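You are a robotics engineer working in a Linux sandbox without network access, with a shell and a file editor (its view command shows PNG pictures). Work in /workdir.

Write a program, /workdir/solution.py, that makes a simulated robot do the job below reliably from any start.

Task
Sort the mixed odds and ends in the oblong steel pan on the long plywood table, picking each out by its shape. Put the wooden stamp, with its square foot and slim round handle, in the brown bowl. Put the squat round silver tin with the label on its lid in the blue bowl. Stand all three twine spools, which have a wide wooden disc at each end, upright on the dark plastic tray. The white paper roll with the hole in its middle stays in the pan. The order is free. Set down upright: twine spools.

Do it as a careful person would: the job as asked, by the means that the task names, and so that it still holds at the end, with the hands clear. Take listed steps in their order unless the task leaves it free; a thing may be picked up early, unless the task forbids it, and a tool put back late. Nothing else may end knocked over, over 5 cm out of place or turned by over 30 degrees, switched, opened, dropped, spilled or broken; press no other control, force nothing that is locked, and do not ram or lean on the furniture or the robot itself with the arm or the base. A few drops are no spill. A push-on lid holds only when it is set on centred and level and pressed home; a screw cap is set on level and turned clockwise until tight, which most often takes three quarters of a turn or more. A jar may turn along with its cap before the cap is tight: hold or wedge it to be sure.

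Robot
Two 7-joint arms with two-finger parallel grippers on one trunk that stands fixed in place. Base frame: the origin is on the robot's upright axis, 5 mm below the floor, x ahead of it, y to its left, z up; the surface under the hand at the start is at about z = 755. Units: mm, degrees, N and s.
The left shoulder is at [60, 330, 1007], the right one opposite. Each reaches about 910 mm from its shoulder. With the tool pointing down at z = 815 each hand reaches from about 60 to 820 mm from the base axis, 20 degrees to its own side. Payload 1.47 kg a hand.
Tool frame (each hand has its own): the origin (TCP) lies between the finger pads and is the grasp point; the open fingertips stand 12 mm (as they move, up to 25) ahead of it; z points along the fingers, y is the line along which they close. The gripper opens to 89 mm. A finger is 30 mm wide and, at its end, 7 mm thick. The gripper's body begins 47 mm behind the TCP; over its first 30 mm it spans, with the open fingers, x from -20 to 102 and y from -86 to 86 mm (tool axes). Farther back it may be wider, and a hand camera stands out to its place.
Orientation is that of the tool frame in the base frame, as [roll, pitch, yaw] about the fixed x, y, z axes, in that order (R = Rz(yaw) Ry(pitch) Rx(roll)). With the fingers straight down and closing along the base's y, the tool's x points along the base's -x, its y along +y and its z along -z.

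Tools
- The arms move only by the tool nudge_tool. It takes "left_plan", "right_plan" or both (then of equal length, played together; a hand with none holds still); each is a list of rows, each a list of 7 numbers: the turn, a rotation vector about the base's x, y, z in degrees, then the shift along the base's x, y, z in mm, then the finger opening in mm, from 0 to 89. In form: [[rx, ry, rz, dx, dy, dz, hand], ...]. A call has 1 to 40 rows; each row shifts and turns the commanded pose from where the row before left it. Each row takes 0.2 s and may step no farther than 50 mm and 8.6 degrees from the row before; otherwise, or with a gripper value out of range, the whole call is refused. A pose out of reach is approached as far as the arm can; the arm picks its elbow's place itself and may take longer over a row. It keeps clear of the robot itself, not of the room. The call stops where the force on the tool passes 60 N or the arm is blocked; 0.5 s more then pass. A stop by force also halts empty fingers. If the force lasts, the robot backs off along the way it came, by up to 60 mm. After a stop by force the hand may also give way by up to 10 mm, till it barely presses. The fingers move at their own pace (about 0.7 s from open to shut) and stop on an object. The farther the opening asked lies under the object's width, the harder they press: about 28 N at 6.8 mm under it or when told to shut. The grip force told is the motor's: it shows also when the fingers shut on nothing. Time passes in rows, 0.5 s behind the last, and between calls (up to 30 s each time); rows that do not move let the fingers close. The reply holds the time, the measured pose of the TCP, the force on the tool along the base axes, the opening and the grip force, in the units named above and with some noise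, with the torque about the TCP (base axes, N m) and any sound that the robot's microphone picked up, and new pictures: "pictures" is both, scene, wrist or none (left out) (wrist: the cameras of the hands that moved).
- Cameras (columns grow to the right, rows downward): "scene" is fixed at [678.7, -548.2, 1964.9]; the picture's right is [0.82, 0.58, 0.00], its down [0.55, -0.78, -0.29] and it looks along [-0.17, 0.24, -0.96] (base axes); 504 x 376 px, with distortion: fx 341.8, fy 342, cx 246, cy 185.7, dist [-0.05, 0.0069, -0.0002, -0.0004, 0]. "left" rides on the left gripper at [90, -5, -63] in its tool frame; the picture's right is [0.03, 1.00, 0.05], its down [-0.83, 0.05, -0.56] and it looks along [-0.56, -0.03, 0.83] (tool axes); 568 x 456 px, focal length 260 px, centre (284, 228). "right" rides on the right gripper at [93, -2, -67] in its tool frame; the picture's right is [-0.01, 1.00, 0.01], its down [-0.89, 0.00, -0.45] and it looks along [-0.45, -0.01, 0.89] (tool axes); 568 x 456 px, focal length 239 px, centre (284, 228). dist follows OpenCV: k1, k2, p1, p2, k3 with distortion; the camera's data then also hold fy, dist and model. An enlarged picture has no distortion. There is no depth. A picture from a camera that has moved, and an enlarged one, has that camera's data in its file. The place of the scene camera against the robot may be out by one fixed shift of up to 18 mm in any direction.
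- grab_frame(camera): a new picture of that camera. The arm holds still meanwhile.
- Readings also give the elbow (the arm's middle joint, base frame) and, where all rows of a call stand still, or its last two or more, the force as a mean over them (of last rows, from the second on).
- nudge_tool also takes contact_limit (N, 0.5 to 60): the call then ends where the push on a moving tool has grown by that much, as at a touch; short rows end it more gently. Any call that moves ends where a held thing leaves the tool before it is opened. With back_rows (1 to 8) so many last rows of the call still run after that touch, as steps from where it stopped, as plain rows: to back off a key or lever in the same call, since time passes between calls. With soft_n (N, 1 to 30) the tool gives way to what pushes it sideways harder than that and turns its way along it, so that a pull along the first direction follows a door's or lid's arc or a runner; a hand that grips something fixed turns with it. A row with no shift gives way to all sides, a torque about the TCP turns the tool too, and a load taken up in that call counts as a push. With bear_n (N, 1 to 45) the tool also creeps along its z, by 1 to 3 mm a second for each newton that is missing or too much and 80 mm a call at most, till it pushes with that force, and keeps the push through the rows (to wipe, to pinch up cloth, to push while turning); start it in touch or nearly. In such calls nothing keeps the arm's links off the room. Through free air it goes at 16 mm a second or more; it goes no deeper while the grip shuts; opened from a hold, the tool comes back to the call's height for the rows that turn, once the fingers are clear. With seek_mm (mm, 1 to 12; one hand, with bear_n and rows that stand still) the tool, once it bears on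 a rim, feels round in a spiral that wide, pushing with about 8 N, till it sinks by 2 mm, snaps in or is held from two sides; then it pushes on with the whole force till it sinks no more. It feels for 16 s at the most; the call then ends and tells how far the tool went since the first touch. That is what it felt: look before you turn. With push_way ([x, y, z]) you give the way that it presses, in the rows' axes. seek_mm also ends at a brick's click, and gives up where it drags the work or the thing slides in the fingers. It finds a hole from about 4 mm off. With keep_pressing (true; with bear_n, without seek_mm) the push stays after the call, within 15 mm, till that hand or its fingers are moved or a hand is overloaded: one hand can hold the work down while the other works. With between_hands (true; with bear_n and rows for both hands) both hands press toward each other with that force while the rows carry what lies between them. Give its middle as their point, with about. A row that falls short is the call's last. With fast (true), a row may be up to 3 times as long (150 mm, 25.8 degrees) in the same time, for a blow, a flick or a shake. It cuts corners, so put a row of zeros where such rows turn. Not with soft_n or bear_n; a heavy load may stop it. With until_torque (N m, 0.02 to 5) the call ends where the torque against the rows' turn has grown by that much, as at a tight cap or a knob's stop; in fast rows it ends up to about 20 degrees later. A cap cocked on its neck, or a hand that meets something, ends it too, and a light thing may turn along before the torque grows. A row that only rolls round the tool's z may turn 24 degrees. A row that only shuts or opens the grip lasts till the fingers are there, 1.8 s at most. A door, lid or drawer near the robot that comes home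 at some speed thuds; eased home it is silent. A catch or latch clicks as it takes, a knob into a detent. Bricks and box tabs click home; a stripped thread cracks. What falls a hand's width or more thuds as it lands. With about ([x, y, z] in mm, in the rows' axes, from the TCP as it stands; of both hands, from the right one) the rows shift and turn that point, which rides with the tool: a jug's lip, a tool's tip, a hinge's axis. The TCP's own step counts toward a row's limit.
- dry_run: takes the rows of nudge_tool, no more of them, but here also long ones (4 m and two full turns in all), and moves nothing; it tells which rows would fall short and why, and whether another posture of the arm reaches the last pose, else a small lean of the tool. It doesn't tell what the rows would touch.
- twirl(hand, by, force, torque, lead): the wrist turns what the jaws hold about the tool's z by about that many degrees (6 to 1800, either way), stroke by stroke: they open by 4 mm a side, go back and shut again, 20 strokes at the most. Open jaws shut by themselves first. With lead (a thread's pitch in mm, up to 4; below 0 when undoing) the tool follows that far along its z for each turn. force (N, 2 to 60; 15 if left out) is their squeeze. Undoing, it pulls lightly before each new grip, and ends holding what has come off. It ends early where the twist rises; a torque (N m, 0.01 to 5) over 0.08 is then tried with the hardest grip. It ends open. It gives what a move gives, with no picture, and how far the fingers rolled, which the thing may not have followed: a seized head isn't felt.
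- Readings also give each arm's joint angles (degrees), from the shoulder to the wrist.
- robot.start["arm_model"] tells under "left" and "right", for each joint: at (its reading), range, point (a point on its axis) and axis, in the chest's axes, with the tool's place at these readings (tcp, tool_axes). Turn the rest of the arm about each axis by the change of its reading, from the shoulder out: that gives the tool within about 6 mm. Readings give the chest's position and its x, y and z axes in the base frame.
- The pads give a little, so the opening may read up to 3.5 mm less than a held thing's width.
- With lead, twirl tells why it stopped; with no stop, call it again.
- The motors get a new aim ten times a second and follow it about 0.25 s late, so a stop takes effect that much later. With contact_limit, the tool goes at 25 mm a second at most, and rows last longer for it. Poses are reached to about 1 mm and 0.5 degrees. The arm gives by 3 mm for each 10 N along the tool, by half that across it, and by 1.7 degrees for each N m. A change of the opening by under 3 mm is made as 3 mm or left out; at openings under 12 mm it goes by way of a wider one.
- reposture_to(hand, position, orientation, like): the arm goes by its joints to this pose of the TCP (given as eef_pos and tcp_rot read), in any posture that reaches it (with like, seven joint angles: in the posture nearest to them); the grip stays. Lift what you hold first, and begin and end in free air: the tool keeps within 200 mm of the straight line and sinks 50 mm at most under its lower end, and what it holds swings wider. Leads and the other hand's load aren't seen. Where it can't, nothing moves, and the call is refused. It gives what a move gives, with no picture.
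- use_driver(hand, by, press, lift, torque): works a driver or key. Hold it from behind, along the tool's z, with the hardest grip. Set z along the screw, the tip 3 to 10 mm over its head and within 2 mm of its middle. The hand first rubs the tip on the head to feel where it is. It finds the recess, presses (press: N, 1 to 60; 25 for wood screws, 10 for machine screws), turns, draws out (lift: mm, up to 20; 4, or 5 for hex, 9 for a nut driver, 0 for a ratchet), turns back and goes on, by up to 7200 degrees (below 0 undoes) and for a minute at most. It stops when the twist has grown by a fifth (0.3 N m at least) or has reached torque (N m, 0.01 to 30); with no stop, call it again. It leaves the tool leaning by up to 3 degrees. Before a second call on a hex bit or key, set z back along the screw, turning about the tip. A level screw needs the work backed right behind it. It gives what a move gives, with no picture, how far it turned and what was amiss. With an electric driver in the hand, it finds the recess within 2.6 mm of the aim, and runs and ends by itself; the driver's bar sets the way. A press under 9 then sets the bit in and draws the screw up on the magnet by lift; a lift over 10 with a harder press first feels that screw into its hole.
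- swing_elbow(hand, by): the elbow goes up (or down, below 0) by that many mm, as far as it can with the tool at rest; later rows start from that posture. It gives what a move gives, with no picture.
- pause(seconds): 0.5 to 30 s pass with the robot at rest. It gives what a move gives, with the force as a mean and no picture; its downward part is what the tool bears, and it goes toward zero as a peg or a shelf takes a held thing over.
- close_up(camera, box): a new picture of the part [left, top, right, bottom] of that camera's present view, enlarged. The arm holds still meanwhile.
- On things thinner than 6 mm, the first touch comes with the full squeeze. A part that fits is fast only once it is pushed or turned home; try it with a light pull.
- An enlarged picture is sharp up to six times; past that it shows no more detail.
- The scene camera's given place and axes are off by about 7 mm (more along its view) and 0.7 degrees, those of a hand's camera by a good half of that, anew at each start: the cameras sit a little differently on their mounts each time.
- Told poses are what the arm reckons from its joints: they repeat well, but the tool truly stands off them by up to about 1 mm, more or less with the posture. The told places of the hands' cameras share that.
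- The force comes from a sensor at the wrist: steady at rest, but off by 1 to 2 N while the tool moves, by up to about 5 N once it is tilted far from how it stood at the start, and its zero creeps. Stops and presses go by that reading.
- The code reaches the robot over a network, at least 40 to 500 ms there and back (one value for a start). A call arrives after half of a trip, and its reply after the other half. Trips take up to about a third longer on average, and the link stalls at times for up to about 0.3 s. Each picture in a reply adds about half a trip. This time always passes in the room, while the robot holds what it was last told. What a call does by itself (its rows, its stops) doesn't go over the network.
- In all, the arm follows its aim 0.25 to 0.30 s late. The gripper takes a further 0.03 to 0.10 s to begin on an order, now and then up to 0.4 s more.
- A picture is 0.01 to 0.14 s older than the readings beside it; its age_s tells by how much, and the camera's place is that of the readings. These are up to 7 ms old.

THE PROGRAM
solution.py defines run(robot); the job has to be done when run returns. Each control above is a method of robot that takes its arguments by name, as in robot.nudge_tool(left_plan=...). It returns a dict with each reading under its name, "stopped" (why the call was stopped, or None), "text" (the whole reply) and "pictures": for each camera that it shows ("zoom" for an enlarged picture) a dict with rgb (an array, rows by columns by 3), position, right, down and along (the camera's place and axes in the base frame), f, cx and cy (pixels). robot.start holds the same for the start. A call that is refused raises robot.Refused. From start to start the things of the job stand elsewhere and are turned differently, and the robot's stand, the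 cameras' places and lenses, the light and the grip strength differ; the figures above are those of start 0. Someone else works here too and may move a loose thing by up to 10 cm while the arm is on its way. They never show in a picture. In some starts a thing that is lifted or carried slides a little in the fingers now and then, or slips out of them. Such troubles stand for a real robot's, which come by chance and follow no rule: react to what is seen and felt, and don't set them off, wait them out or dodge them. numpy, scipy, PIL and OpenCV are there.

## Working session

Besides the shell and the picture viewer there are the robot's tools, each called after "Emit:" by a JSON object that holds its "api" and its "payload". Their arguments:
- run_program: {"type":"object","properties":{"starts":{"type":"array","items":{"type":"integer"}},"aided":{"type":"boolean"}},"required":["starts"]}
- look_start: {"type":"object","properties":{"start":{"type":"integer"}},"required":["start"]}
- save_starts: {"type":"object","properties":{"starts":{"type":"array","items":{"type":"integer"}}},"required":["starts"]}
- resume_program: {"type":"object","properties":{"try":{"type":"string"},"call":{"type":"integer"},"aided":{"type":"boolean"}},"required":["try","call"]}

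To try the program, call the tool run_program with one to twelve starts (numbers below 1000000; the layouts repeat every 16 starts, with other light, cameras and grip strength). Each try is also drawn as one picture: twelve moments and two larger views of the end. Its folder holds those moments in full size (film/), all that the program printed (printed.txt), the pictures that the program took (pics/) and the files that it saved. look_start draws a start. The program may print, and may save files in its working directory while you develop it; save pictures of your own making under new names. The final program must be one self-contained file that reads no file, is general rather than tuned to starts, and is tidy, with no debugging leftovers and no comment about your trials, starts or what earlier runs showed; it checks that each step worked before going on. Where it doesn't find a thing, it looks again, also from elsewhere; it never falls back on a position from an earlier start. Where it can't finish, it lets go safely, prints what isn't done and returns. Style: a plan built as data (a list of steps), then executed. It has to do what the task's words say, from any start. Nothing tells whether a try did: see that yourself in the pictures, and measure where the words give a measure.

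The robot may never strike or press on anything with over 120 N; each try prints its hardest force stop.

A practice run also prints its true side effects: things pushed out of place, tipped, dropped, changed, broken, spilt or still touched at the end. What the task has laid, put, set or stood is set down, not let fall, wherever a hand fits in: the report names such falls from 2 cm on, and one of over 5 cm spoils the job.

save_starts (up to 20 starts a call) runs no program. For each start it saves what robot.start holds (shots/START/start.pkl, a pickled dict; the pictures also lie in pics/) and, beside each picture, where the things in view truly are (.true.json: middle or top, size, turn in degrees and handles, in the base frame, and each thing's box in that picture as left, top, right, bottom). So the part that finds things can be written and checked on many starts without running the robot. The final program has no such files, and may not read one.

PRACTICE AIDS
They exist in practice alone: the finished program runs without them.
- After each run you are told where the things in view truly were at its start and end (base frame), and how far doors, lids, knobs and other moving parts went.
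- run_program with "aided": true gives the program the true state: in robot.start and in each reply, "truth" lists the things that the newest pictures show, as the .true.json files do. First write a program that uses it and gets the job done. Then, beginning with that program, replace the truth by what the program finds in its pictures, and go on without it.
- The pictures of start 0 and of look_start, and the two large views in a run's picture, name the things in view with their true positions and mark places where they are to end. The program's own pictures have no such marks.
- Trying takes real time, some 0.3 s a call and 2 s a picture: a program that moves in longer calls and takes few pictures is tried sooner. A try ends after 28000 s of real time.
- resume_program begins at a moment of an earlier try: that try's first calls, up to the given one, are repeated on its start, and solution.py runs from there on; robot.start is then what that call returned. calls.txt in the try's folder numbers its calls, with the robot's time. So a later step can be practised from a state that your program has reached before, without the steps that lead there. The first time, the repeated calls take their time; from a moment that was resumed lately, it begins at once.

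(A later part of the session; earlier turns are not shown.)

```bash
cd /workdir && cat src/c_arm.py src/d_plan.py
```

```text
# ---------------------------------------------------------------- arms

@dataclass(eq=False)
class Pose:
    """A tool pose whose fingers close along a level line.

    azimuth is the way that the camera's side faces; lean swings the fingers toward that side.
    """
    at: np.ndarray
    azimuth: float
    lean: float = 0.0

    @property
    def axes(self):
        return frame(self.azimuth, -self.lean) * [1, -1, -1]

    def raised(self, by):
        return replace(self, at=self.at + by * UP)

    def at_height(self, z):
        return self.raised(z - self.at[2])


def tip_length(opening):
    """How far the fingertips stand ahead of the TCP: the fingers swing on 52 mm links."""
    return np.sqrt(52.0 ** 2 - (opening / 2 - 10.0) ** 2) - 27.0


def finger_points(opening, side):
    """Points on the outside of one finger (side: 1 or -1), in the tool frame."""
    # Each edge: half its width, how far it lies behind the pad's face, and back from the tip.
    edges = [(15, 0, 0), (15, 6.5, 0), (15, 6.5, 10), (15, 6.5, 20), (15, 6.5, 30), (15, 6.5, 39),
             (15, 0, 39), (6, 13.5, 9), (8.5, 13.5, 14), (8.5, 13.5, 26), (14, 14, 40), (14, 18, 45),
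             (14, 22, 50), (14, 29, 57), (14, 36, 64), (7, 47, 74), (14, -8, 74)]
    return np.array([(x, side * (opening / 2 + behind), tip_length(opening) - back)
                     for half, behind, back in edges
                     for x in np.linspace(-half, half, 7 if back == 0 else 3)])


@lru_cache(maxsize=None)
def hand_points(opening):
    """Points on the outside of the fingers, the hand, its camera and the wrist, in the tool frame."""
    # Each slab: where its edges lie along x, half its width along y, and its z.
    slabs = [((-20, 20), 50, -47), ((-28, 28), 52, -90), ((-56, -30), 17, -85), ((-56, 45), 50, -135),
             ((-50, 50), 50, -190), ((78, 102), 14, -50), ((106,), 14, -66),
             ((-108,), 55, -215), ((-122,), 55, -250)]
    body = [(x, y, z) for xs, half, z in slabs for x in xs for y in np.linspace(-half, half, 5)]
    return np.concatenate([finger_points(opening, -1), finger_points(opening, 1), body])


class Arm:
    """One arm: keeps track of its commanded pose and moves it in arcs round the shoulder."""

    WIDE_OPEN = 89.0
    STRETCH_MARGIN = 13.0
    MAX_TWIST = 125.0
    PARKED = 72.0

    def __init__(self, robot, side):
        self.robot, self.side, self.reading = robot, side, robot.start
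        model = robot.start["arm_model"][side]
        joints, tool_z = np.array(model["point"]), np.array(model["tool_axes"])[2]
        chest_axes = np.array(robot.start["chest axes"])
        self.shoulder = np.array(robot.start["chest position"]) + joints[1] @ chest_axes
        self.span = np.linalg.norm(joints[3] - joints[1]) + np.linalg.norm(joints[5] - joints[3])
        self.hand_length = (model["tcp"] - joints[5]) @ tool_z
        self.wrist_offset = np.linalg.norm(np.cross(model["tcp"] - joints[5], tool_z))
        self.twist_sign = -np.sign(np.dot(model["axis"][6], tool_z))
        self.outer_side = np.sign(self.shoulder[1])
        self.opening = self.WIDE_OPEN
        self.pose, self.axes = self.measured_pose(), self.measured_axes()

    def read(self, name):
        return np.array(self.reading[f"{self.side}_{name}"], float)

    @property
    def width(self):
        return float(self.read("grip_width"))

    @property
    def wrist_is_awkward(self):
        """Whether the wrist has flipped over, or is so straight that it soon may."""
        roll, bend = self.read("joint angles")[4:6]
        return abs(roll) > 60.0 or bend < 15.0

    def measured_axes(self):
        return Rotation.from_euler("xyz", self.read("tcp_rot"), degrees=True).as_matrix()

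    def measured_pose(self):
        at, axes = self.read("eef_pos"), self.measured_axes()
        wound = self.outward(at) + self.twist_sign * self.read("joint angles")[6]
        azimuth = wound + wrap(azimuth_of(axes[:, 1]) + 90.0 - wound)
        return Pose(at, azimuth, np.degrees(np.arctan2(axes[:, 2] @ heading(azimuth), -axes[2, 2])))

    def outward(self, point):
        """The azimuth from the shoulder to a point; the last joint is mid-range there."""
        return azimuth_of(point - self.shoulder)

    def twist(self, pose):
        return wrap(pose.azimuth - self.outward(pose.at))

    def wrist(self, pose):
        along = pose.axes[:, 2]
        behind = pose.at - self.hand_length * along
        inward = self.shoulder - behind
        return behind + self.wrist_offset * unit(inward - (inward @ along) * along)

    def slack(self, pose):
        """How much reach is left at a pose; negative where the arm does not get there."""
        if abs(self.twist(pose)) > self.MAX_TWIST:
            return -1.0
        stretch = np.linalg.norm(self.wrist(pose) - self.shoulder)
        return min(self.span - self.STRETCH_MARGIN - stretch, stretch - 0.3 * self.span)

    def polar(self, pose):
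        """A pose as direction and distance from the shoulder, height, azimuth and lean."""
        return np.array([self.outward(pose.at), apart(pose.at, self.shoulder), pose.at[2],
                         pose.azimuth, pose.lean])

    def pose_at(self, direction, distance, z, azimuth, lean):
        return Pose(self.shoulder + distance * heading(direction), azimuth, lean).at_height(z)

    def move(self, goal, step=45.0, touch=None):
        """Goes to a pose, easing in and out, or evenly until a touch. True if it got there."""
        start = self.polar(self.pose)
        way = self.polar(replace(goal, azimuth=self.outward(goal.at) + self.twist(goal))) - start
        arc = np.radians(way[0]) * (start[1] + max(way[1], 0.0))
        count = max(np.linalg.norm([arc, *way[1:3]]) / step, np.linalg.norm(way[3:]) / 7.5)
        shares = np.linspace(0, 1, int(count * (1.0 if touch else 1.5)) + 2)[1:]
        if not touch:
            shares = shares ** 2 * (3 - 2 * shares)
        path = [self.pose_at(*(start + share * way)) for share in shares]
        return all(self.follow(path[first:first + 40], touch) for first in range(0, len(path), 40))

    def follow(self, path, touch):
        rows, at, axes = [], self.pose.at, self.axes
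        for pose in path:
            turn = Rotation.from_matrix(pose.axes @ axes.T).as_rotvec(degrees=True)
            turn *= min(1.0, 8.5 / (np.linalg.norm(turn) + 1e-9))
            rows.append([float(value) for value in (*turn, *(pose.at - at), self.opening)])
            at, axes = pose.at, Rotation.from_rotvec(turn, degrees=True).as_matrix() @ axes
        options = {"contact_limit": touch} if touch else {}
        self.reading = self.robot.nudge_tool(**{f"{self.side}_plan": rows}, **options)
        self.pose, self.axes = path[-1], axes
        miss = self.read("eef_pos") - self.pose.at
        askew = Rotation.from_matrix(self.measured_axes() @ self.axes.T).as_rotvec()
        if (self.reading["stopped"] or "out of reach" in self.reading["text"]
                or np.linalg.norm(miss) > 5.0 or np.degrees(np.linalg.norm(askew)) > 3.0):
            self.pose, self.axes = self.measured_pose(), self.measured_axes()
            return False
        # The commanded pose is not told, so its estimate is drawn toward the measured one.
        self.pose = replace(self.pose, at=self.pose.at + 0.3 * miss)
        self.axes = Rotation.from_rotvec(0.3 * askew).as_matrix() @ self.axes
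        return True

    def grip(self, opening):
        """Sets the fingers and returns the opening that they come to."""
        self.opening = float(np.clip(opening, 0.0, self.WIDE_OPEN))
        rows = [[0.0] * 6 + [self.opening]] * 3
        self.reading = self.robot.nudge_tool(**{f"{self.side}_plan": rows})
        return self.width

    def park(self, swing=PARKED):
        """Rises clear of the table and swings out to its own side, out of the scene camera's way."""
        direction = self.outer_side * swing
        goal = self.pose_at(direction, 380.0, self.shoulder[2] + 40.0, direction, 0.0)
        clear = ROUGH_TABLE_Z + 140.0
        if self.pose.at[2] < clear - 10.0:
            self.move(self.pose.at_height(clear), 30.0)
        if np.linalg.norm(goal.at - self.pose.at) > 10.0:
            self.move(goal)
        relaxed = [-swing, -19.0, 0.0, 123.0, 0.0, 76.0, 0.0]
        if np.abs(self.read("joint angles") - relaxed).max() > 70.0:
            self.reposture(goal, relaxed)

    def reposture(self, pose, angles):
        """Takes up the posture nearest to some joint angles, if the way there is free."""
        orientation = Rotation.from_matrix(pose.axes).as_euler("xyz", degrees=True)
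        with suppress(self.robot.Refused):
            self.reading = self.robot.reposture_to(hand=self.side, position=pose.at.tolist(),
                                                   orientation=orientation.tolist(), like=angles)
            self.pose, self.axes = self.measured_pose(), self.measured_axes()


# ---------------------------------------------------------------- choosing grasps and places

# Where the pads take a thing, its width there, and how far past that point the tips may go.
Hold = namedtuple("Hold", "point azimuth width depths")
Grasp = namedtuple("Grasp", "pose opening width merit")
# A thing in the hand: its middle and axes in the tool frame.
Load = namedtuple("Load", "thing at axes width")
Spot = namedtuple("Spot", "pose merit")
Step = namedtuple("Step", "action route")

ACTIONS = ("approach", "reach_in", "take", "carry", "set_down", "let_go")
LEANS = (0, 8, 16, 24, 32, 40, 48)
BACKWARD_LEANS = (-34, -28, -22, -16)
STEEPEST_LEAN = 62
LIFT = 90.0
# For a standing thing: how far under its top the pads take it, its width there, and the depths.
TOP_HOLDS = {"spool": (2, 44, (22, 17, 12)), "tin": (5, 50, (13, 9)),
             "stamp": (1, 25, (20, 15)), "roll": (8, 52, (14, 9))}
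# For a lying thing: where along its axis the pads take it, from the one end and from the other.
SIDE_HOLDS = {"spool": (20, -20), "tin": (0, 0), "stamp": (-19, -19), "roll": (0, 0)}


@dataclass
class Route:
    """How an arm takes a thing to a holder, or to the bare table if holder is None."""
    arm: Arm
    thing: Thing
    holder: Thing
    grasp: Grasp
    spot: Spot

    @property
    def merit(self):
        return self.grasp.merit + self.spot.merit

    @property
    def load(self):
        return load_of(self.thing, self.grasp)


def load_of(thing, grasp):
    pose = grasp.pose
    return Load(thing, (thing.at - pose.at) @ pose.axes, pose.axes.T @ thing.axes, grasp.width)


def carried(load, pose):
    """The held thing as it lies with the hand at a pose."""
    axes = pose.axes @ load.axes
    tilt = round(np.degrees(np.arccos(np.clip(axes[2, 2], -1, 1))))
    yaw = azimuth_of(axes[:, 2] if tilt % 180 else axes[:, 0])
    return replace(load.thing, at=pose.at + pose.axes @ load.at, yaw=yaw, tilt=tilt)


def clearance(points, obstacles, floor):
    """The least distance of each set of points (the last axis but one) to anything around."""
    least = points[..., 2].min(axis=-1) - floor
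    middle = points.reshape(-1, 3).mean(axis=0)
    spread = apart(points, middle).max()
    for thing in obstacles:
        if thing.outside_by(middle) < spread + 20.0:
            least = np.minimum(least, thing.distance(points).min(axis=-1))
    return least


def reaches(arm, pose):
    return min(arm.slack(pose), arm.slack(pose.raised(LIFT + 10.0))) >= 0


def posture_cost(arm, pose):
    twist = arm.twist(pose) * (1.0 + (pose.lean / 50.0) ** 2)
    return abs(pose.lean) / 20.0 + (twist / 130.0) ** 2 + max(0.0, 25.0 - arm.slack(pose)) / 15.0


def holds_of(thing):
    """The ways to take a thing; of a lying one, the first two go across its axis."""
    if thing.stands:
        under, width, depths = TOP_HOLDS[thing.kind]
        point = thing.at + (thing.extent[2] - under) * UP
        return [Hold(point, azimuth, width * thing.scale, depths) for azimuth in range(0, 360, 6)]
    across = [Hold(thing.place([0, 0, along]), thing.yaw + turn, 2 * thing.half[1], (12, 8, 4))
              for along, turn in zip(SIDE_HOLDS[thing.kind], (0, 180))]
    return across + [Hold(thing.at, thing.yaw + turn, 2 * thing.half[2], (8, 4, 0)) for turn in (-90, 90)]


def best_grasp(arm, thing, holds, lean, table, failed):
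    """The grasp that keeps the hand farthest from all else, and is unlike those that failed."""
    obstacles, best = table.obstacles(thing), None
    for point, azimuth, width, depths in holds:
        pose = Pose(point, azimuth, lean)
        if not reaches(arm, pose):
            continue
        depth, shift, gap = np.array(list(product(depths, (0, -3, 3, -6, 6), (3, 4.5, 6, 9)))).T
        offsets = np.column_stack([shift, 0 * shift, depth - tip_length(width)])
        hands = np.array([hand_points(round(opening)) for opening in width + 2 * gap])
        points = point + (hands + offsets[:, None]) @ pose.axes.T
        low = points[..., 2].min(axis=0) < table.z + LIFT
        margins = np.minimum(clearance(points[:, low], obstacles, thing.bottom), gap)
        merits = (np.interp(margins, (0, 0.01, 3, 5, 9), (-99, 0, 6, 8.5, 10))
                  - 0.25 * (depths[0] - depth) - 0.05 * shift ** 2)
        k = int(merits.argmax())
        pose = replace(pose, at=point + pose.axes @ offsets[k])
        repeats = sum(apart(other.at, pose.at) < 15 and abs(wrap(other.azimuth - azimuth)) < 15
                      for other in failed)
        merit = merits[k] - posture_cost(arm, pose) - 2.0 * repeats
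        if margins[k] > 0.01 and (best is None or merit > best.merit):
            best = Grasp(pose, width + 2 * gap[k], width, merit)
    return best


def free_points(arm, holder, thing, table):
    """Points where a thing can go, in a holder or on the bare table, each with a cost."""
    if holder and holder.kind.endswith("bowl"):
        return [(table.floor_of(holder), 0.0)]
    points = table.floor_of(holder) + grid(*holder.half[:2], 10.0) @ holder.axes.T if holder else table.bare
    room = np.min([other.outside_by(points) * (-1 if other is holder else 1)
                   for other in table.obstacles(thing)] + [apart(points, point) for point in table.shunned], axis=0)
    distance = apart(points, arm.shoulder)
    if holder:
        costs = np.maximum(0, 65 - room) / 10.0
    else:
        costs = np.maximum(0, 140 - room) / 20.0 + abs(distance - 400) / 40.0 + apart(points, thing.at) / 300.0
    order = [k for k in np.argsort(costs + distance / 60.0) if room[k] >= 45]
    return [(points[k], costs[k]) for k in order[:20] + order[20:500:20]]


def best_spot(arm, load, lean, holder, table):
    """Where and how to set a held thing down."""
    obstacles = [other for other in table.obstacles(load.thing)
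                 if other is not holder or not holder.kind.endswith("bowl")]
    hand, best = hand_points(round(load.width + 16)), None
    for (point, cost), twist in product(free_points(arm, holder, load.thing, table), (0, -30, 30, -60, 60)):
        if best is not None and -cost - abs(lean) / 20.0 <= best.merit:
            continue
        pose = Pose(np.zeros(3), arm.outward(point) + twist, lean)
        held = carried(load, pose)
        pose = replace(pose, at=point + held.extent[2] * UP - held.at)
        merit = -cost - posture_cost(arm, pose)
        if reaches(arm, pose) and (best is None or merit > best.merit):
            room = clearance(pose.at + hand @ pose.axes.T, obstacles, table.z)
            merit -= max(0.0, 15.0 - room) / 5.0
            if room > 4.0 and (best is None or merit > best.merit):
                best = Spot(pose, merit)
    return best


def best_route(arms, thing, holds, leans, holder, table, failed):
    """The best way to a holder, given pairs of leans for taking and for setting down; or None."""
    best = None
    for (lean, last_lean), arm in product(leans, arms):
        if best is not None and best.merit > 10.0 - (abs(lean) + abs(last_lean)) / 20.0:
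            continue
        grasp = best_grasp(arm, thing, holds, lean, table, failed)
        spot = grasp and best_spot(arm, load_of(thing, grasp), last_lean, holder, table)
        if spot and (best is None or grasp.merit + spot.merit > best.merit):
            best = Route(arm, thing, holder, grasp, spot)
    return best


def route_for(arms, thing, table, failed):
    """The way to a thing's goal or, failing that, to the bare table, where it is easier to take."""
    goal, holds, level = table.holders[GOALS[thing.kind]], holds_of(thing), list(zip(LEANS, LEANS))
    # Fingers that hold a lying stamp by its ends are too far apart to go into a bowl.
    ways = [(holds[:2] if thing.kind == "stamp" and not thing.stands else holds, level, goal),
            (holds, level, None)]
    if thing.kind in MUST_STAND and not thing.stands:
        ways[0] = (holds[:2], [(lean, min(lean + 90, STEEPEST_LEAN)) for lean in BACKWARD_LEANS], goal)
    return next(filter(None, (best_route(arms, thing, *way, table, failed) for way in ways)), None)


def failures_at(thing, failed):
    return sum(apart(pose.at, thing.at) < 30.0 for pose in failed)


def build_plan(arms, table, failed):
    """The steps for all that is not in its place: what nothing hems in goes first, the hardest ahead."""
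    plan = []
    waiting = [thing for thing in table.misplaced() if GOALS[thing.kind] in table.holders]
    while waiting:
        cleared = replace(table, things=[thing for thing in table.things if thing not in waiting])
        routes = list(filter(None, (route_for(arms, thing, table, failed) for thing in waiting)))
        if not routes:
            break
        losses = [(route_for(arms, route.thing, cleared, failed) or route).merit - 0.9 * route.merit
                  + 8.0 * max(failures_at(route.thing, failed) - 1, 0)
                  + (0.0 if route.holder else 20.0) for route in routes]
        route = routes[int(np.argmin(losses))]
        plan += [Step(action, route) for action in ACTIONS]
        waiting.remove(route.thing)
        others = [thing for thing in table.things if thing is not route.thing]
        table = replace(table, things=others + [carried(route.load, route.spot.pose)])
    return plan


def viewing_pose(arm, point, twist, lean, distance):
    """A pose from which the hand's camera sees a point, drawn toward the shoulder if need be."""
    out = arm.outward(point)
    pose = Pose(point, out + twist, lean)
    eye = point - distance * pose.axes @ unit(np.array([-0.5, 0.0, 0.87]))
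    pose = replace(pose, at=eye - pose.axes @ [90.0, 0.0, -64.0])
    for _ in range(40):
        if arm.slack(pose) > 10.0:
            break
        too_far = apart(pose.at, arm.shoulder) > 0.7 * arm.span
        pose = replace(pose, at=pose.at + (-10.0 if too_far else 10.0) * heading(out))
    return pose
```

```bash
cd /workdir && cat src/e_survey.py
```

```text
# ---------------------------------------------------------------- surveying the table

# Scores of a fit: beyond doubt; enough anywhere; enough near where it was; enough where it was.
PLAIN, SURE, FOUND, STILL_THERE = 0.65, 0.54, 0.45, 0.35
# Twist, lean and distance of the views of the pan from which a hand's camera is calibrated.
CALIBRATION_VIEWS = ((-85, 5, 270), (0, 32, 290), (0, 0, 230), (85, 5, 270))
WORK_MIDDLE, WORK_HALF = np.array([650.0, 0.0, 0.0]), (500, 950)
# The (yaw, tilt) pairs in which a thing may rest.
ON_ITS_SIDE = [(yaw, 90) for yaw in range(0, 180, 15)]
STANCES = {"spool": [(0, 0)] + ON_ITS_SIDE, "roll": [(0, 0)] + ON_ITS_SIDE,
           "tin": [(0, 0), (0, 180)] + [(yaw, 90) for yaw in range(0, 360, 15)],
           "stamp": [(yaw, 0) for yaw in (0, 30, 60)] + [(yaw, 94) for yaw in range(0, 360, 15)]}


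def holder_candidates(view, kind, z):
    """The places in a wide view that look most like a holder, the best first."""
    if kind.endswith("bowl"):
        yaws, step, keep = [0], 4.0, 8
    else:
        yaws, step, keep = range(0, 180, 10), SHAPES[kind].half[0] / 6.5, 3
    guesses = [resting(kind, WORK_MIDDLE + z * UP, yaw) for yaw in yaws]
    return search([view], guesses, grid(*WORK_HALF, step), step, keep=keep)[:4]


def fit_holder(view, guess):
    """A holder's best fit to a close view; it scores less if much of it is out of sight."""
    fits = [track(view, replace(guess, scale=scale), 12.0) for scale in (1.0, guess.scale)]
    # A thin rim shows only in fine steps.
    fits += search([view], [replace(guess, scale=scale) for scale in (0.97, 1.0, 1.03)], grid(15, 15, 1.0), 1.5)
    best = max(fits, key=lambda fit: fit.score)
    return replace(best, score=best.score * min(1.0, view.share_shown(best) / 0.8))


def sight_things(view, floor, offsets, walls):
    """Fits of every kind of thing, standing and lying, on a piece of floor, each with the eye."""
    found = []
    for kind, standing in product(COUNTS, (True, False)):
        guesses = [resting(kind, floor, *stance) for stance in STANCES[kind]]
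        guesses = [guess for guess in guesses if guess.stands == standing]
        found += search([view], guesses, offsets, 3.5, walls, keep=COUNTS[kind] + standing)
    return [(view.eye, thing) for thing in found
            if thing.score > STILL_THERE and is_credible(view, thing, walls)]


def is_credible(view, thing, walls):
    """Whether enough of a fit is in sight, and it is neither a wall's sheen nor a bowl's dark floor."""
    in_wall = any(abs(holder.outside_by(thing.at)) < thing.half.min() for holder in walls)
    top = thing.place(loop_points(Loop(thing.half[2], 12), 10)[0])
    dark_disc = thing.kind == "spool" and thing.stands and view.colour_share("light", top[None], 1.0)[0] < 0.5
    return view.share_shown(thing, walls) > 0.55 and not in_wall and not dark_disc


def choose_things(sightings, failed):
    """The best fits that do not overlap, and no more of a kind than the job has.

    Each sighting is (eye, thing). A fit gains if it is also seen from elsewhere, and loses with
    each grasp that has failed at its place.
    """
    candidates, chosen = [], []
    for eye, thing in sightings:
        support = [other.score for other_eye, other in sightings if other.kind == thing.kind
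                   and apart(other.at, thing.at) < 8.0 and np.linalg.norm(other_eye - eye) > 100.0]
        doubt = 0.04 * min(failures_at(thing, failed), 2)
        candidates.append(replace(thing, score=thing.score + 0.3 * max(support, default=0.0) - doubt))
    for thing in sorted(candidates, key=lambda thing: -thing.score):
        overlaps = any(other.outside_by(thing.at) < 0.5 * thing.half.min() for other in chosen)
        wanted = sum(other.kind == thing.kind for other in chosen) < COUNTS[thing.kind]
        if thing.score > SURE and wanted and not overlaps:
            chosen.append(thing)
    return chosen


def changed_points(before, after, table):
    """The points of the once bare table where two views from one place differ most."""
    ratio = np.log((after.rgb + 20.0) / (before.rgb + 20.0))
    change = np.abs(cv2.GaussianBlur(ratio - np.median(ratio, axis=(0, 1)), (0, 0), 1.0)).max(axis=2)
    points = WORK_MIDDLE + table.z * UP + grid(*WORK_HALF, 10.0)
    middles = points[None] + 20.0 * UP
    pixels = after.project(middles)
    # Closing the gaps in the wood's colour takes in the spots of glare.
    top = cv2.morphologyEx(cv2.blur(before.colours["wood"], (5, 5)), cv2.MORPH_CLOSE, np.ones((35, 35)))
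    amounts = sample(cv2.GaussianBlur(change, (0, 0), 3.0) * (top > 0.5), pixels)[0]
    amounts *= after.shows(middles, pixels, table.walls)[0]
    for holder in table.holders.values():
        amounts[holder.outside_by(points) < 10.0] = 0.0
    peaks = []
    while amounts.max() > 0.08 and len(peaks) < 4:
        peaks.append(points[amounts.argmax()])
        amounts[apart(points, peaks[-1]) < 70.0] = 0.0
    return peaks


class Surveyor:
    """Takes the pictures and finds out from them what stands where."""

    def __init__(self, robot, arms):
        self.robot, self.arms = robot, {arm.side: arm for arm in arms}
        self.fixes = {camera: np.zeros(6) for camera in ("scene", *self.arms)}
        self.table_z, self.calibrated = ROUGH_TABLE_Z, False
        self.first_overview = None

    def look(self, camera, box=None):
        if box is None:
            picture = self.robot.grab_frame(camera=camera)["pictures"][camera]
        else:
            picture = self.robot.close_up(camera=camera, box=[float(edge) for edge in box])["pictures"]["zoom"]
        view = View(camera, picture, self.fixes[camera])
        if camera in self.arms:
            arm = self.arms[camera]
            for side in (-1, 1):
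                view.blank(arm.pose.at + finger_points(arm.width, side) @ arm.axes.T, 1.5)
        return view

    def close_up(self, view, point, radius):
        """A new, enlarged view of what lies round a point; None if that is not in the view."""
        size, middle = np.array(view.free.shape[::-1]), view.project(point)
        if np.any(middle < 0) or np.any(middle > size):
            return None
        half = radius * view.pixels_per_mm(point)
        return self.look(view.camera, [*np.maximum(middle - half, 0), *np.minimum(middle + half, size)])

    def overviews(self):
        """Wide views of the table: from above with the arms in two places, then from each hand."""
        height, width = self.robot.start["pictures"]["scene"]["rgb"].shape[:2]
        for swing in (Arm.PARKED, Arm.PARKED + 25):
            for arm in self.arms.values():
                arm.park(swing)
            # Asked for as an enlargement, the picture comes without distortion.
            yield self.look("scene", [0, 0, width, height])
        for arm in self.arms.values():
            for direction in arm.outer_side * np.array([40, -5, -50]):
                arm.move(arm.pose_at(direction, 470.0, self.table_z + 330.0, direction, 35.0))
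                yield self.look(arm.side)
            arm.park()

    def find_holder(self, overview, kind, table):
        """A holder and a close view of it, or None."""
        known, best, best_score = table.holders.get(kind), None, SURE
        for guess in [known] if known else holder_candidates(overview, kind, table.z):
            view = self.close_up(overview, guess.at, np.hypot(*guess.half[:2]) + 25.0)
            holder = view and fit_holder(view, guess)
            if holder and holder.score > best_score:
                best, best_score = (holder, view), holder.score
            if best_score > PLAIN:
                break
        return best

    def survey(self, failed):
        """Looks, from one place after another, until all that belongs to the job is found."""
        table, sightings, changes = Table(self.table_z), [], []
        for overview in self.overviews():
            self.first_overview = self.first_overview or overview
            for holder, view in filter(None, (self.find_holder(overview, kind, table) for kind in HOLDERS)):
                table.holders.setdefault(holder.kind, holder)
                offsets = grid(*holder.half[:2], 3.5) @ holder.axes.T
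                offsets = offsets[holder.outside_by(holder.at + offsets) < -10.0]
                sightings += sight_things(view, table.floor_of(holder), offsets, holder.walls)
            if table.bare is None:
                points = WORK_MIDDLE + table.z * UP + grid(*WORK_HALF, 30.0)
                table.bare = points[overview.colour_share("wood", points[:, None] + grid(80, 80, 20.0)) > 0.97]
            if overview.camera == "scene":
                changes = changed_points(self.first_overview, overview, table)
            for point in changes:
                view = self.close_up(overview, point, 110.0)
                sightings += sight_things(view, point, grid(45, 45, 3.5), table.walls) if view else []
            table.things = choose_things(sightings, failed)
            if not table.unseen():
                break
        for arm in self.arms.values():
            arm.park()
        return table

    def calibrate(self, table):
        """Finds how the cameras really sit, and the table's height, from many views of the pan."""
        pan = table.holders.get("pan")
        if pan is None:
            raise Setback("the pan is not in sight")
        views = [self.close_up(self.first_overview, pan.at, 200.0)]
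        for arm in self.arms.values():
            for viewpoint in CALIBRATION_VIEWS:
                arm.move(viewing_pose(arm, pan.at, *viewpoint))
                views.append(self.look(arm.side))
            arm.park()
        things = [thing for thing in table.things if thing.stands and pan.outside_by(thing.at) < 0]
        self.fixes, self.table_z = fit_cameras(list(filter(None, views)), pan, things, self.fixes)
        self.calibrated = True


def fit_cameras(views, pan, things, fixes):
    """The cameras' fixes and the table's height that make all views of the pan agree."""
    marks = [pan] + things
    numbers = [[0, 1]] + [[k + 2] for k in range(len(things))]
    for reach in (90.0, 9.0):
        sightings = []
        for view in views:
            view.eye, view.axes = view.mounted(fixes[view.camera])
            seen = track(view, marks[0], reach)
            shift = seen.at - marks[0].at
            fits = [seen] + [track(view, replace(thing, at=thing.at + shift), 12.0, [seen]) for thing in marks[1:]]
            sightings += [(view, which, view.project(landmarks(fit)))
                          for fit, which in zip(fits, numbers) if fit.score > FOUND]
        counts = Counter(view.camera for view, _, _ in sightings)
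        if min(counts["left"], counts["right"]) < 8:
            raise Setback("the hands' cameras show too little of the pan")
        found, points, miss = adjust(sightings, np.concatenate([landmarks(mark) for mark in marks]), fixes)
        fixes = {**fixes, **found}
        marks = [replace(mark, at=mark.at + (points[which] - landmarks(mark)).mean(axis=0))
                 for mark, which in zip(marks, numbers)]
    if miss > 0.8:
        raise Setback("the views of the pan do not agree")
    floors = [thing.top - 2 * SHAPES[thing.kind].half[2] for thing in marks[1:]]
    return fixes, float(np.median(floors)) - WALL
```

```bash
cd /workdir && cat src/f_job.py
```

```text
# ---------------------------------------------------------------- doing the job

class Job:
    """Surveys, plans and executes until all is in its place. Each action checks its own result."""

    ROUNDS = 12

    def __init__(self, robot):
        self.robot = robot
        self.arms = [Arm(robot, "left"), Arm(robot, "right")]
        self.surveyor = Surveyor(robot, self.arms)
        self.table = Table(ROUGH_TABLE_Z)
        self.failed_grasps = []

    def run(self):
        for rounds_left in range(self.ROUNDS, -1, -1):
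            try:
                self.table = self.surveyor.survey(self.failed_grasps)
                if not self.surveyor.calibrated:
                    self.surveyor.calibrate(self.table)
                    continue
                plan = build_plan(self.arms, self.table, self.failed_grasps)
                if not plan or not rounds_left:
                    break
                self.execute(plan)
            except (Setback, self.robot.Refused) as trouble:
                print(f"Starting afresh: {trouble}")
        self.report()

    def execute(self, plan):
        for step in plan:
            try:
                getattr(self, step.action)(step.route)
            except (Setback, self.robot.Refused):
                self.failed_grasps.append(step.route.grasp.pose)
                self.withdraw(step)
                raise

    def report(self):
        undone = [f"a {kind} was not found" for kind in self.table.unseen()]
        undone += [f"a {thing.kind} is not where it belongs ({GOALS[thing.kind]})"
                   for thing in self.table.misplaced()]
        print("Not done: " + "; ".join(undone) if undone else "Done: all things are seen in their places.")

    # The actions of a plan.

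    def approach(self, route):
        """Hovers over the thing, and fits the grasp to what the hand's own camera shows."""
        arm, thing, pose = route.arm, route.thing, route.grasp.pose
        for other in self.arms:
            if other is not arm or arm.wrist_is_awkward:
                other.park()
        arm.opening = route.grasp.opening
        self.go(arm, pose.raised(LIFT))
        view = self.surveyor.look(arm.side)
        for other in self.table.obstacles():
            if other.kind != "tray" and other.outside_by(thing.at) < 70.0:
                seen = self.confirm(view, other, 8.0)
                if other.kind not in HOLDERS:
                    other.at, other.yaw = seen.at, seen.yaw
        holds = [hold for hold in holds_of(thing) if abs(wrap(hold.azimuth - pose.azimuth)) < 25.0]
        grasp = best_grasp(arm, thing, holds, pose.lean, self.table, self.failed_grasps)
        if grasp is None:
            raise Setback(f"there is no room for the fingers round the {thing.kind}")
        route.grasp = grasp

    def reach_in(self, route):
        """Lowers the open fingers round the thing, in two stages with a look after each."""
        arm, pose = route.arm, route.grasp.pose
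        arm.opening = route.grasp.opening
        self.go(arm, pose.raised(LIFT - 15.0))
        for height in (35.0, 0.0):
            self.go(arm, pose.raised(height), 5.0, touch=4.0)
            self.confirm(self.surveyor.look(arm.side), route.thing, 6.0)

    def take(self, route):
        arm, grasp = route.arm, route.grasp
        arm.grip(0.0)
        if not self.holds(route):
            raise Setback(f"the fingers did not close on the {route.thing.kind}")
        self.haul(route, grasp.pose.raised(LIFT))

    def carry(self, route):
        """Brings the thing to just short of its spot, from where the hand's camera sees that."""
        for _ in range(3):
            self.choose_spot(route)
            pose = route.spot.pose.raised(LIFT)
            self.haul(route, replace(pose, at=pose.at - 55.0 * heading(pose.azimuth)))
            if self.spot_is_as_planned(route):
                return
        raise Setback(f"the place for the {route.thing.kind} is not as it was")

    def set_down(self, route):
        """Lowers the thing until it touches the floor of its holder."""
        arm = route.arm
        for _ in range(3):
            self.choose_spot(route)
            pose = route.spot.pose
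            self.haul(route, pose.raised(LIFT))
            touched = not arm.move(pose.raised(62.0), 5.0, touch=4.0)
            if not touched and self.holds(route) and self.spot_is_as_planned(route):
                touched = not (arm.move(pose.raised(20.0), 5.0, touch=4.0)
                               and arm.move(pose.raised(-20.0), 2.5, touch=3.0))
                if touched and arm.pose.at[2] < pose.at[2] + 24.0:
                    return
            self.table.shunned.append(carried(route.load, pose).at)
            self.haul(route, arm.pose.at_height(pose.at[2] + LIFT))
            self.carry(route)
        raise Setback(f"the {route.thing.kind} does not come to rest where it should")

    def let_go(self, route):
        """Opens the fingers and rises. If a bowl comes up with them, lets go again a little higher."""
        arm, thing, width = route.arm, route.thing, max(route.grasp.width, route.arm.width)
        in_bowl = route.holder and route.holder.kind.endswith("bowl")
        for _ in range(3):
            low = arm.pose
            arm.grip(np.clip(2 * BOWL_FLOOR_RADIUS, width + 5.0, width + 16.0) if in_bowl else width + 16.0)
            self.go(arm, route.spot.pose.raised(LIFT + 5.0), 30.0)
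            view = self.surveyor.look(arm.side)
            if not (in_bowl and has_risen(view, route.holder, arm.pose.at - low.at)):
                break
            arm.move(low, 5.0, touch=4.0)
            arm.grip(0.0)
            self.go(arm, low.raised(8.0))
        else:
            raise Setback(f"the fingers do not come free of the {route.holder.kind}")
        laid = carried(route.load, route.spot.pose)
        if route.holder and thing.kind in MUST_STAND:
            laid = resting(thing.kind, [*laid.at[:2], self.table.z + WALL])
        seen = self.confirm(view, laid, 15.0)
        thing.at, thing.yaw, thing.tilt = seen.at, seen.yaw, seen.tilt

    # What the actions share.

    def go(self, arm, pose, step=45.0, touch=None):
        if not arm.move(pose, step, touch):
            raise Setback(f"the {arm.side} hand was stopped on its way")

    def holds(self, route):
        return abs(route.arm.width - route.grasp.width) < 9.0

    def haul(self, route, pose):
        """Moves with the thing in the hand."""
        arrived = route.arm.move(pose, 30.0)
        if not self.holds(route):
            raise Setback(f"the {route.thing.kind} slipped out of the fingers")
        if not arrived:
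            raise Setback(f"the hand was stopped while it carried the {route.thing.kind}")

    def confirm(self, view, thing, tolerance):
        """The thing as the view shows it, which has to be near where it was. Hidden, it is trusted."""
        walls = () if thing.kind in HOLDERS else self.table.walls
        if view.share_shown(thing, walls) < 0.55:
            return thing
        # From this close, sheen and the hand's shadow may wash out the colours.
        view.least_colour_fit = 0.8
        seen = track(view, thing, tolerance, walls)
        if not thing.stands:
            # It may lie on a slope, so its height does not tell how far it is from the camera.
            sight = unit(seen.at - view.eye)
            seen.at = seen.at + ((thing.at - seen.at) @ sight) * sight
        if seen.score < STILL_THERE or apart(seen.at, thing.at) > tolerance:
            raise Setback(f"the {thing.kind} is not where it was expected")
        return seen

    def choose_spot(self, route):
        spot = best_spot(route.arm, route.load, route.spot.pose.lean, route.holder, self.table)
        if spot is None:
            raise Setback(f"no place for the {route.thing.kind} is within reach")
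        route.spot = spot

    def spot_is_as_planned(self, route):
        """Looks past the held thing at its place. A bowl is noted where it is seen."""
        arm, holder = route.arm, route.holder
        view = self.surveyor.look(arm.side)
        held = carried(route.load, arm.pose)
        outline = held.place(sketch_of(held, view.eye).points)
        view.blank(np.concatenate([outline, outline - 8.0 * UP]), 2.0)
        middle = np.append(carried(route.load, route.spot.pose).at[:2], self.table.z)
        if holder and holder.kind.endswith("bowl"):
            near, far = track(view, holder, 6.0), track(view, holder, 120.0)
            if far.score > max(FOUND, near.score + 0.15) and apart(far.at, holder.at) > 8.0:
                holder.at = far.at
                return False
            if near.score > PLAIN:
                holder.at = near.at
            return near.score > STILL_THERE
        colour = "wood" if holder is None else "dark" if holder.kind == "tray" else "silver"
        free = view.colour_share(colour, middle + grid(30, 30, 5.0)[None], 1.0)[0] > 0.8
        if not free:
            self.table.shunned.append(middle)
        return free

    def withdraw(self, step):
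        """After a setback: puts back what the hand still holds, lets go and rises."""
        route, arm, grasp = step.route, step.route.arm, step.route.grasp
        if arm.opening == 0.0:
            arm.grip(0.0)
            if self.holds(route):
                arm.move(arm.pose.at_height(max(arm.pose.at[2], grasp.pose.at[2] + LIFT)), 30.0)
                arm.move(grasp.pose.raised(LIFT), 30.0)
                arm.move(grasp.pose.raised(-10.0), 4.0, touch=4.0)
            arm.grip(grasp.opening)
        arm.park()


def run(robot):
    Job(robot).run()
```

```bash
cd /workdir && cat dev/harness.py dev/fault.py dev/fl.py; ls runs | tail -8
```

```text
# ---- dev harness
import pickle, time, builtins
NAMES={'twine spool':'spool','film tin':'tin','label roll':'roll','loyalty stamp':'stamp','steel pan':'pan','black serving tray':'tray','rice bowl':'blue bowl','curry bowl':'brown bowl'}
SHOTS=[]; TAG=['start']; TRUTH=[]
def log(*a):
    with open("log.txt","a") as f: f.write(" ".join(str(x) for x in a)+"\n")
def print(*a): log('PRINT',*a); builtins.print(*a)
def err(t):
    c=[u for u in TRUTH if NAMES.get(u['name'])==t.kind]
    if not c: return ''
    u=min(c,key=lambda u:np.linalg.norm(t.at-u['centre'])); return ' e'+','.join('%.0f'%x for x in t.at-u['centre'])+(f" y{t.yaw:.0f}/{u['yaw']} t{t.tilt:.0f}/{u['tilt']}" if 3<u['tilt']<177 or t.tilt%180 else '')
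def desc(t): return f"{t.kind[:5]} {t.score:.2f}{err(t)}"
class Proxy:
    def __init__(s,r): s.r=r; s.start=r.start; s.Refused=r.Refused
    def __getattr__(s,n):
        def f(**k):
            o=getattr(s.r,n)(**k)
            if o.get('stopped') and TAG[0].split()[0]!='set_down' or 'out of reach' in o.get('text',''): log('    STOP',TAG[0],str(o['stopped'])[:120],[l[:150] for l in o['text'].split('\n') if 'out of reach' in l])
            if n in('grab_frame','close_up'):
                if not TAG[0].startswith('survey'): TRUTH.clear()
                TRUTH.extend(o.get('truth',[])); cam=k['camera']
                SHOTS.append(dict(tag=TAG[0],pic=o['pictures']['zoom' if n=='close_up' else cam],truth=o.get('truth',[]),side=None if cam=='scene' else cam,reading=s.__dict__.get('last'),fix=s.job.surveyor.fixes[cam],z=s.job.surveyor.table_z))
            else: s.last={a:b for a,b in o.items() if a not in('pictures','truth','text')}
            return o
        return f
def wrapm(cls,name,after):
    f=getattr(cls,name)
    def g(self,*a):
        if name in ACTIONS: TAG[0]=name+' '+a[0].thing.kind
        elif name in('survey','calibrate'): TAG[0]=name; TRUTH.clear()
        t0=time.process_time(); o=f(self,*a); after(self,a,o,time.process_time()-t0); return o
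    setattr(cls,name,g)
wrapm(Surveyor,'survey',lambda s,a,o,t:log('SURVEY',' | '.join(desc(t) for t in o.obstacles()),o.unseen(),'cpu %.0f'%t,'pics',len(SHOTS)))
wrapm(Surveyor,'calibrate',lambda s,a,o,t:log('CAL z %.1f'%s.table_z,{k:v.round(1).tolist() for k,v in s.fixes.items()},'cpu %.0f'%t))
wrapm(Job,'confirm',lambda s,a,o,t:log('    conf',TAG[0].split()[0],'hidden '+o.kind if o is a[1] else desc(o)+' d%.1f'%apart(o.at,a[1].at)))
wrapm(Job,'approach',lambda s,a,o,t:log(' ROUTE',a[0].thing.kind,a[0].arm.side,'lean',a[0].grasp.pose.lean,a[0].spot.pose.lean,'tw %.0f open %.0f merit %.1f'%(a[0].arm.twist(a[0].grasp.pose),a[0].grasp.opening,a[0].grasp.merit),a[0].holder and a[0].holder.kind))
wrapm(Job,'take',lambda s,a,o,t:log('    took w',a[0].arm.width))
wrapm(Job,'spot_is_as_planned',lambda s,a,o,t:log('    spot',o,desc(a[0].holder) if a[0].holder else ''))
wrapm(Job,'set_down',lambda s,a,o,t:log('    set dz %.1f'%(a[0].arm.pose.at[2]-a[0].spot.pose.at[2]),'w',a[0].arm.width))
for n in('reach_in','carry','let_go'): wrapm(Job,n,lambda *a:None)
HOOK=None
def run(robot):
    p=Proxy(robot); job=p.job=Job(p)
    if HOOK: HOOK(job,robot)
    try: job.run()
    finally: pickle.dump(SHOTS,open('shots.pkl','wb'))


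# ---- dev: lays things on their sides once, to practise the recovery
def HOOK(job, robot):
    rng=np.random.default_rng(int(abs(robot.start['pictures']['scene']['position'][0])*10)); done=Counter(); carry=job.carry
    where={'spool':list(rng.permutation(['pan','table','tray']))[:2],'stamp':[rng.choice(['pan','table'])],'tin':[rng.choice(['pan','table'])]}
    def faulty(route):
        k=route.thing.kind; arm=route.arm
        if done[k]>=len(where[k]) or not route.thing.stands or job.table.holders['pan'].outside_by(route.thing.at)>0: return carry(route)
        w=where[k][done[k]]; done[k]+=1; TAG[0]='fault'
        holder=None if w=='table' else job.table.holders[w]
        for lean in (route.grasp.pose.lean+d for d in (62,-62,56,-56)):
            for p,_ in free_points(arm,holder,route.thing,job.table)[:12]:
                for tw in (0,30,-30,60,-60):
                    pose=Pose(np.zeros(3),arm.outward(p)+tw,lean); held=carried(route.load,pose); pose=replace(pose,at=p+(held.extent[2]+6)*UP-held.at)
                    while clearance(pose.at+hand_points(80)@pose.axes.T,job.table.obstacles(route.thing),job.table.z)<6: pose=pose.raised(3)
                    if -45<=lean<=72 and reaches(arm,pose):
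                        log(' FAULT',k,w,'lean',lean); arm.move(pose.raised(LIFT),30.0); arm.move(pose,8.0,touch=5.0); arm.grip(80); arm.move(pose.raised(LIFT),30.0)
                        raise Setback('injected')
        log(' FAULT none',k,w); return carry(route)
    for arm in job.arms:
        def grip(o,g=arm.grip):
            if TAG[0]=='let_go tin' and 50<o<62 and not done['wedge']: done['wedge']=1; o=68; log(' FAULT tin wedge')
            if TAG[0].startswith('let_go') and o==0: log(' FAULT x regrip')
            return g(o)
        arm.grip=grip
    if rng.random()<0.5: where['tin']=[]
    job.carry=faulty; job.ROUNDS=16
import sys,re,glob
for f in sorted(glob.glob(sys.argv[1]+'/log.txt')):
    print('\n==',f.split('/')[-2],end='')
    for l in open(f):
        l=l.strip()
        if l.startswith('SURVEY'):
            P=l[7:].split(' [')[0].split(' | '); bad=[p for p in P if ' t' in p[4:] or any(abs(int(x))>5 for x in (re.search(r' e(\S+)',p) or [0,'0'])[1].split(',')[:2])]; print('\nS',*bad,l[l.index('['):].split(' cpu')[0].replace('[]',''),'#'+l.split()[-1],end='')
        elif l.startswith('ROUTE'): print(' |',re.sub(r' merit',' m',l[6:]).replace('lean ','L').replace('open ','o'),end='')
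        elif l.startswith('STOP'): x=re.search(r'joint [\d, ]+at',l); print(' STOP',l.split()[1],x.group()[:-3] if x else 'touch' if 'force' in l else l[20:120],end='')
        elif l.startswith('FAULT'): print(' F',*l.split()[2:],end='')
        elif l.startswith('set dz'): print(' dz',l.split()[2],end='')
        elif l.startswith('spot False'): print(' spotF',end='')
        elif l.startswith('PRINT') and 'injected' not in l and 'stopped' not in l: print(' !',l[6:].replace('Starting afresh: ','')[:40],end='')
017_start117
017_start120
017_start122
017_start124
018_start0
018_start13
018_start4
018_start9
```

```bash
cd /workdir && python3 dev/fl.py 'runs/018*' | cut -c1-220 | head -200
```

```text
== 018_start0
S blue  0.96 e1,-11,0 spool 0.81 e0,-6,0 spool 0.77 e-0,-6,0 stamp 0.66 e-1,-6,0  #5
S  #19 | stamp left L32 32 tw 2 o43 m 8.4 brown bowl F stamp pan dz 1.2 | spool right L0 0 tw -4 o62 m 10.0 tray F pan lean 62
S spool 0.71 e-1,1,-3 y38/-52.0 t90/90  #36 | spool right L0 0 tw 74 o62 m 8.9 tray F tray lean 62
S spool 0.71 e-1,1,-3 y38/-52.0 t90/90 spool 0.67 e-1,-1,1 y140/51.0 t90/90  #47 | spool right L-16 62 tw -26 o62 m 9.2 tray dz -1.4 | tin right L0 0 tw -5 o67 m 9.8 blue bowl F table lean 62
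S spool 0.71 e-1,0,1 y37/-52.0 t90/90 tin 0.61 e-2,1,-0 y212/-57.0 t90/90  #65 | tin right L0 0 tw -27 o53 m 10.0 blue bowl dz 3.2 F wedge | spool right L0 0 tw -40 o62 m 9.9 tray dz 0.6 | spool right L-16 62 tw 42 o53 m
S ['tin'] #126 ! Not done: a tin was not found
== 018_start13
S tray 0.91 e3,-19,10 blue  0.91 e2,-22,10 brown 0.77 e2,-21,10 spool 0.84 e3,-21,9 spool 0.79 e3,-21,9 spool 0.71 e2,-20,9 stamp 0.71 e2,-21,9 tin 0.64 e3,-20,10  #5
S  #19 | tin left L0 0 tw -5 o63 m 8.7 blue bowl dz 1.6 F wedge | spool left L8 8 tw -25 o62 m 9.1 tray ! the spool is not where it was expected
S  #32 | spool left L0 0 tw 61 o62 m 9.0 tray F pan lean 62
S spool 0.62 e0,0,1 y2/92.0 t90/90  #40 | spool left L0 0 tw -54 o62 m 9.5 tray F table lean 62
S spool 0.63 e-0,1,2 y50/-39.0 t90/90 spool 0.62 e0,0,1 y2/92.0 t90/90  #50 | spool left L-16 62 tw -2 o62 m 9.0 tray STOP carry pped in row 30 (left hand): the held thing left the tool; the commanded pose is now the mea
S spool 0.68 e0,1,2 y159/69.0 t90/90 spool 0.62 e0,0,1 y2/92.0 t90/90  #60 | spool left L0 0 tw -12 o62 m 10.0 tray dz -0.5 | stamp left L0 0 tw -1 o43 m 10.0 brown bowl F table lean 62 STOP fault n row 39 (left hand): t
S spool 0.96 e-0,-0,1 y2/92.0 t90/90 spool 0.89 e0,1,2 y159/69.0 t90/90 ['stamp'] #117 | spool left L24 24 tw -28 o62 m 7.6 None STOP carry pped in row 8 (left hand): the held thing left the tool; the commanded pose is n
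S spool 0.97 e-0,0,1 y2/92.0 t90/90 spool 0.83 e0,-1,2 y10/-79.0 t90/90 ['stamp'] #166 | spool left L0 0 tw 5 o61 m 10.0 None spotF STOP carry touch dz -0.4 | spool right L0 0 tw 46 o62 m 9.7 None dz -0.5
S spool 0.91 e-0,-0,2 y110/20.0 t90/90 spool 0.79 e-0,1,2 y51/-39.0 t90/90 ['stamp'] #232 | spool right L-16 62 tw -88 o62 m 8.6 tray dz -2.1 | spool left L0 0 tw -1 o62 m 10.0 None dz 1.3
S spool 0.76 e-0,1,2 y50/-40.0 t90/90 ['stamp'] #293 | spool left L0 0 tw 0 o62 m 10.0 None dz 0.4
S spool 0.83 e0,1,2 y50/-40.0 t90/90 ['stamp'] #348 | spool left L0 0 tw 0 o62 m 10.0 None dz 0.1
S spool 0.81 e-0,2,2 y49/-40.0 t90/90 ['stamp'] #400 | spool left L0 0 tw -0 o62 m 10.0 None dz 0.6
S spool 0.82 e0,1,2 y50/-40.0 t90/90 ['stamp'] #452 | spool left L0 0 tw -1 o62 m 10.0 None dz 0.9
S spool 0.83 e-0,1,2 y50/-40.0 t90/90 ['stamp'] #504 | spool left L0 0 tw 1 o62 m 10.0 None dz 0.4
S spool 0.80 e0,1,2 y49/-41.0 t90/90 ['stamp'] #559 | spool left L0 0 tw -1 o62 m 10.0 None dz 0.2
S spool 0.82 e0,1,2 y50/-39.0 t90/90 ['stamp'] #614 | spool left L0 0 tw 0 o62 m 10.0 None dz 0.2
S spool 0.82 e-0,1,2 y49/-41.0 t90/90 ['stamp'] #667 ! Not done: a stamp was not found; a spool
== 018_start4
S tray 0.92 e3,-10,0 brown 0.84 e-1,-14,-0 spool 0.79 e-2,-9,0 spool 0.72 e-3,-8,0 stamp 0.71 e-3,-8,0 tin 0.63 e-2,-6,-0  #5
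S  #20 | spool left L8 8 tw -12 o62 m 8.9 tray F tray lean 70
S spool 0.58 e0,-0,0 y114/25.0 t90/90  #53 | spool left L8 8 tw -9 o62 m 9.6 tray F table lean 70
S spool 0.98 e0,-0,1 y26/116.0 t90/90 spool 0.75 e-3,-4,0 y114/25.0 t90/90  #104 | stamp right L8 8 tw -6 o43 m 9.6 brown bowl F table lean 70
S spool 1.00 e0,-1,1 y26/116.0 t90/90 spool 0.57 e0,-0,0 y116/25.0 t90/90 stamp 0.57 e3,2,3 y173/84.0 t94/94  #138 | stamp right L8 8 tw -10 o50 m 8.9 brown bowl dz 12.0 | spool left L8 8 tw 3 o62 m 9.6 tray dz 0.0 | tin
S spool 0.97 e-0,-0,1 y108/-162.0 t90/90 spool 0.76 e-3,-4,0 y114/25.0 t90/90 ['stamp'] #217 | spool left L-34 56 tw -87 o62 m 5.1 tray
== 018_start9
S tray 0.92 e8,10,0 blue  0.95 e9,10,0 brown 0.77 e6,6,0 spool 0.86 e9,8,0 spool 0.85 e8,8,0 spool 0.84 e7,7,0 stamp 0.76 e8,7,0 tin 0.68 e8,7,0  #5
S  #21 | spool left L0 0 tw -17 o56 m 7.4 tray F table lean 62
S spool 0.63 e-2,0,1 y107/-163.0 t90/90  #33 | spool left L-16 62 tw 69 o62 m 8.9 tray dz 0.1 | tin right L8 8 tw 23 o61 m 8.4 blue bowl F table lean 70
S tin 0.61 e2,1,-0 y256/165.0 t90/90  #51 | tin right L0 0 tw -30 o53 m 9.9 blue bowl dz 1.4 F wedge | spool left L0 0 tw 13 o62 m 10.0 tray F tray lean 62
S spool 1.06 e-0,1,-3 y0/90.0 t90/90 tin 0.71 e3,-0,-1 y275/-175.0 t90/90  #103 | stamp left L0 0 tw 8 o37 m 8.9 brown bowl F table lean 62
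S spool 0.98 e-1,1,1 y1/90.0 t90/90 stamp 0.83 e1,1,3 y294/24.0 t94/94 tin 0.70 e0,1,-1 y272/-175.0 t90/90  #146 | stamp left L0 0 tw 80 o50 m 9.6 brown bowl dz 9.0 | spool left L8 8 tw 24 o62 m 9.6 tray dz 0.9 | spool l
S spool 0.90 e-1,1,1 y8/-82.0 t90/90 stamp 0.85 e0,-1,1 y176/-93.0 t94/90 tin 0.71 e3,-0,-1 y276/-175.0 t90/90  #203 | spool left L0 0 tw 18 o62 m 10.0 None dz -0.8
S spool 0.97 e1,0,1 y36/-54.0 t90/90 stamp 0.85 e0,-1,1 y176/-93.0 t94/90 tin 0.69 e3,-1,-1 y274/-175.0 t90/90  #250 | spool left L-16 62 tw -1 o62 m 9.2 tray dz 1.4
S stamp 0.85 e0,-0,1 y176/-93.0 t94/90 tin 0.71 e3,-1,-1 y275/-175.0 t90/90  #298 ! Done: all things are seen in their place
```

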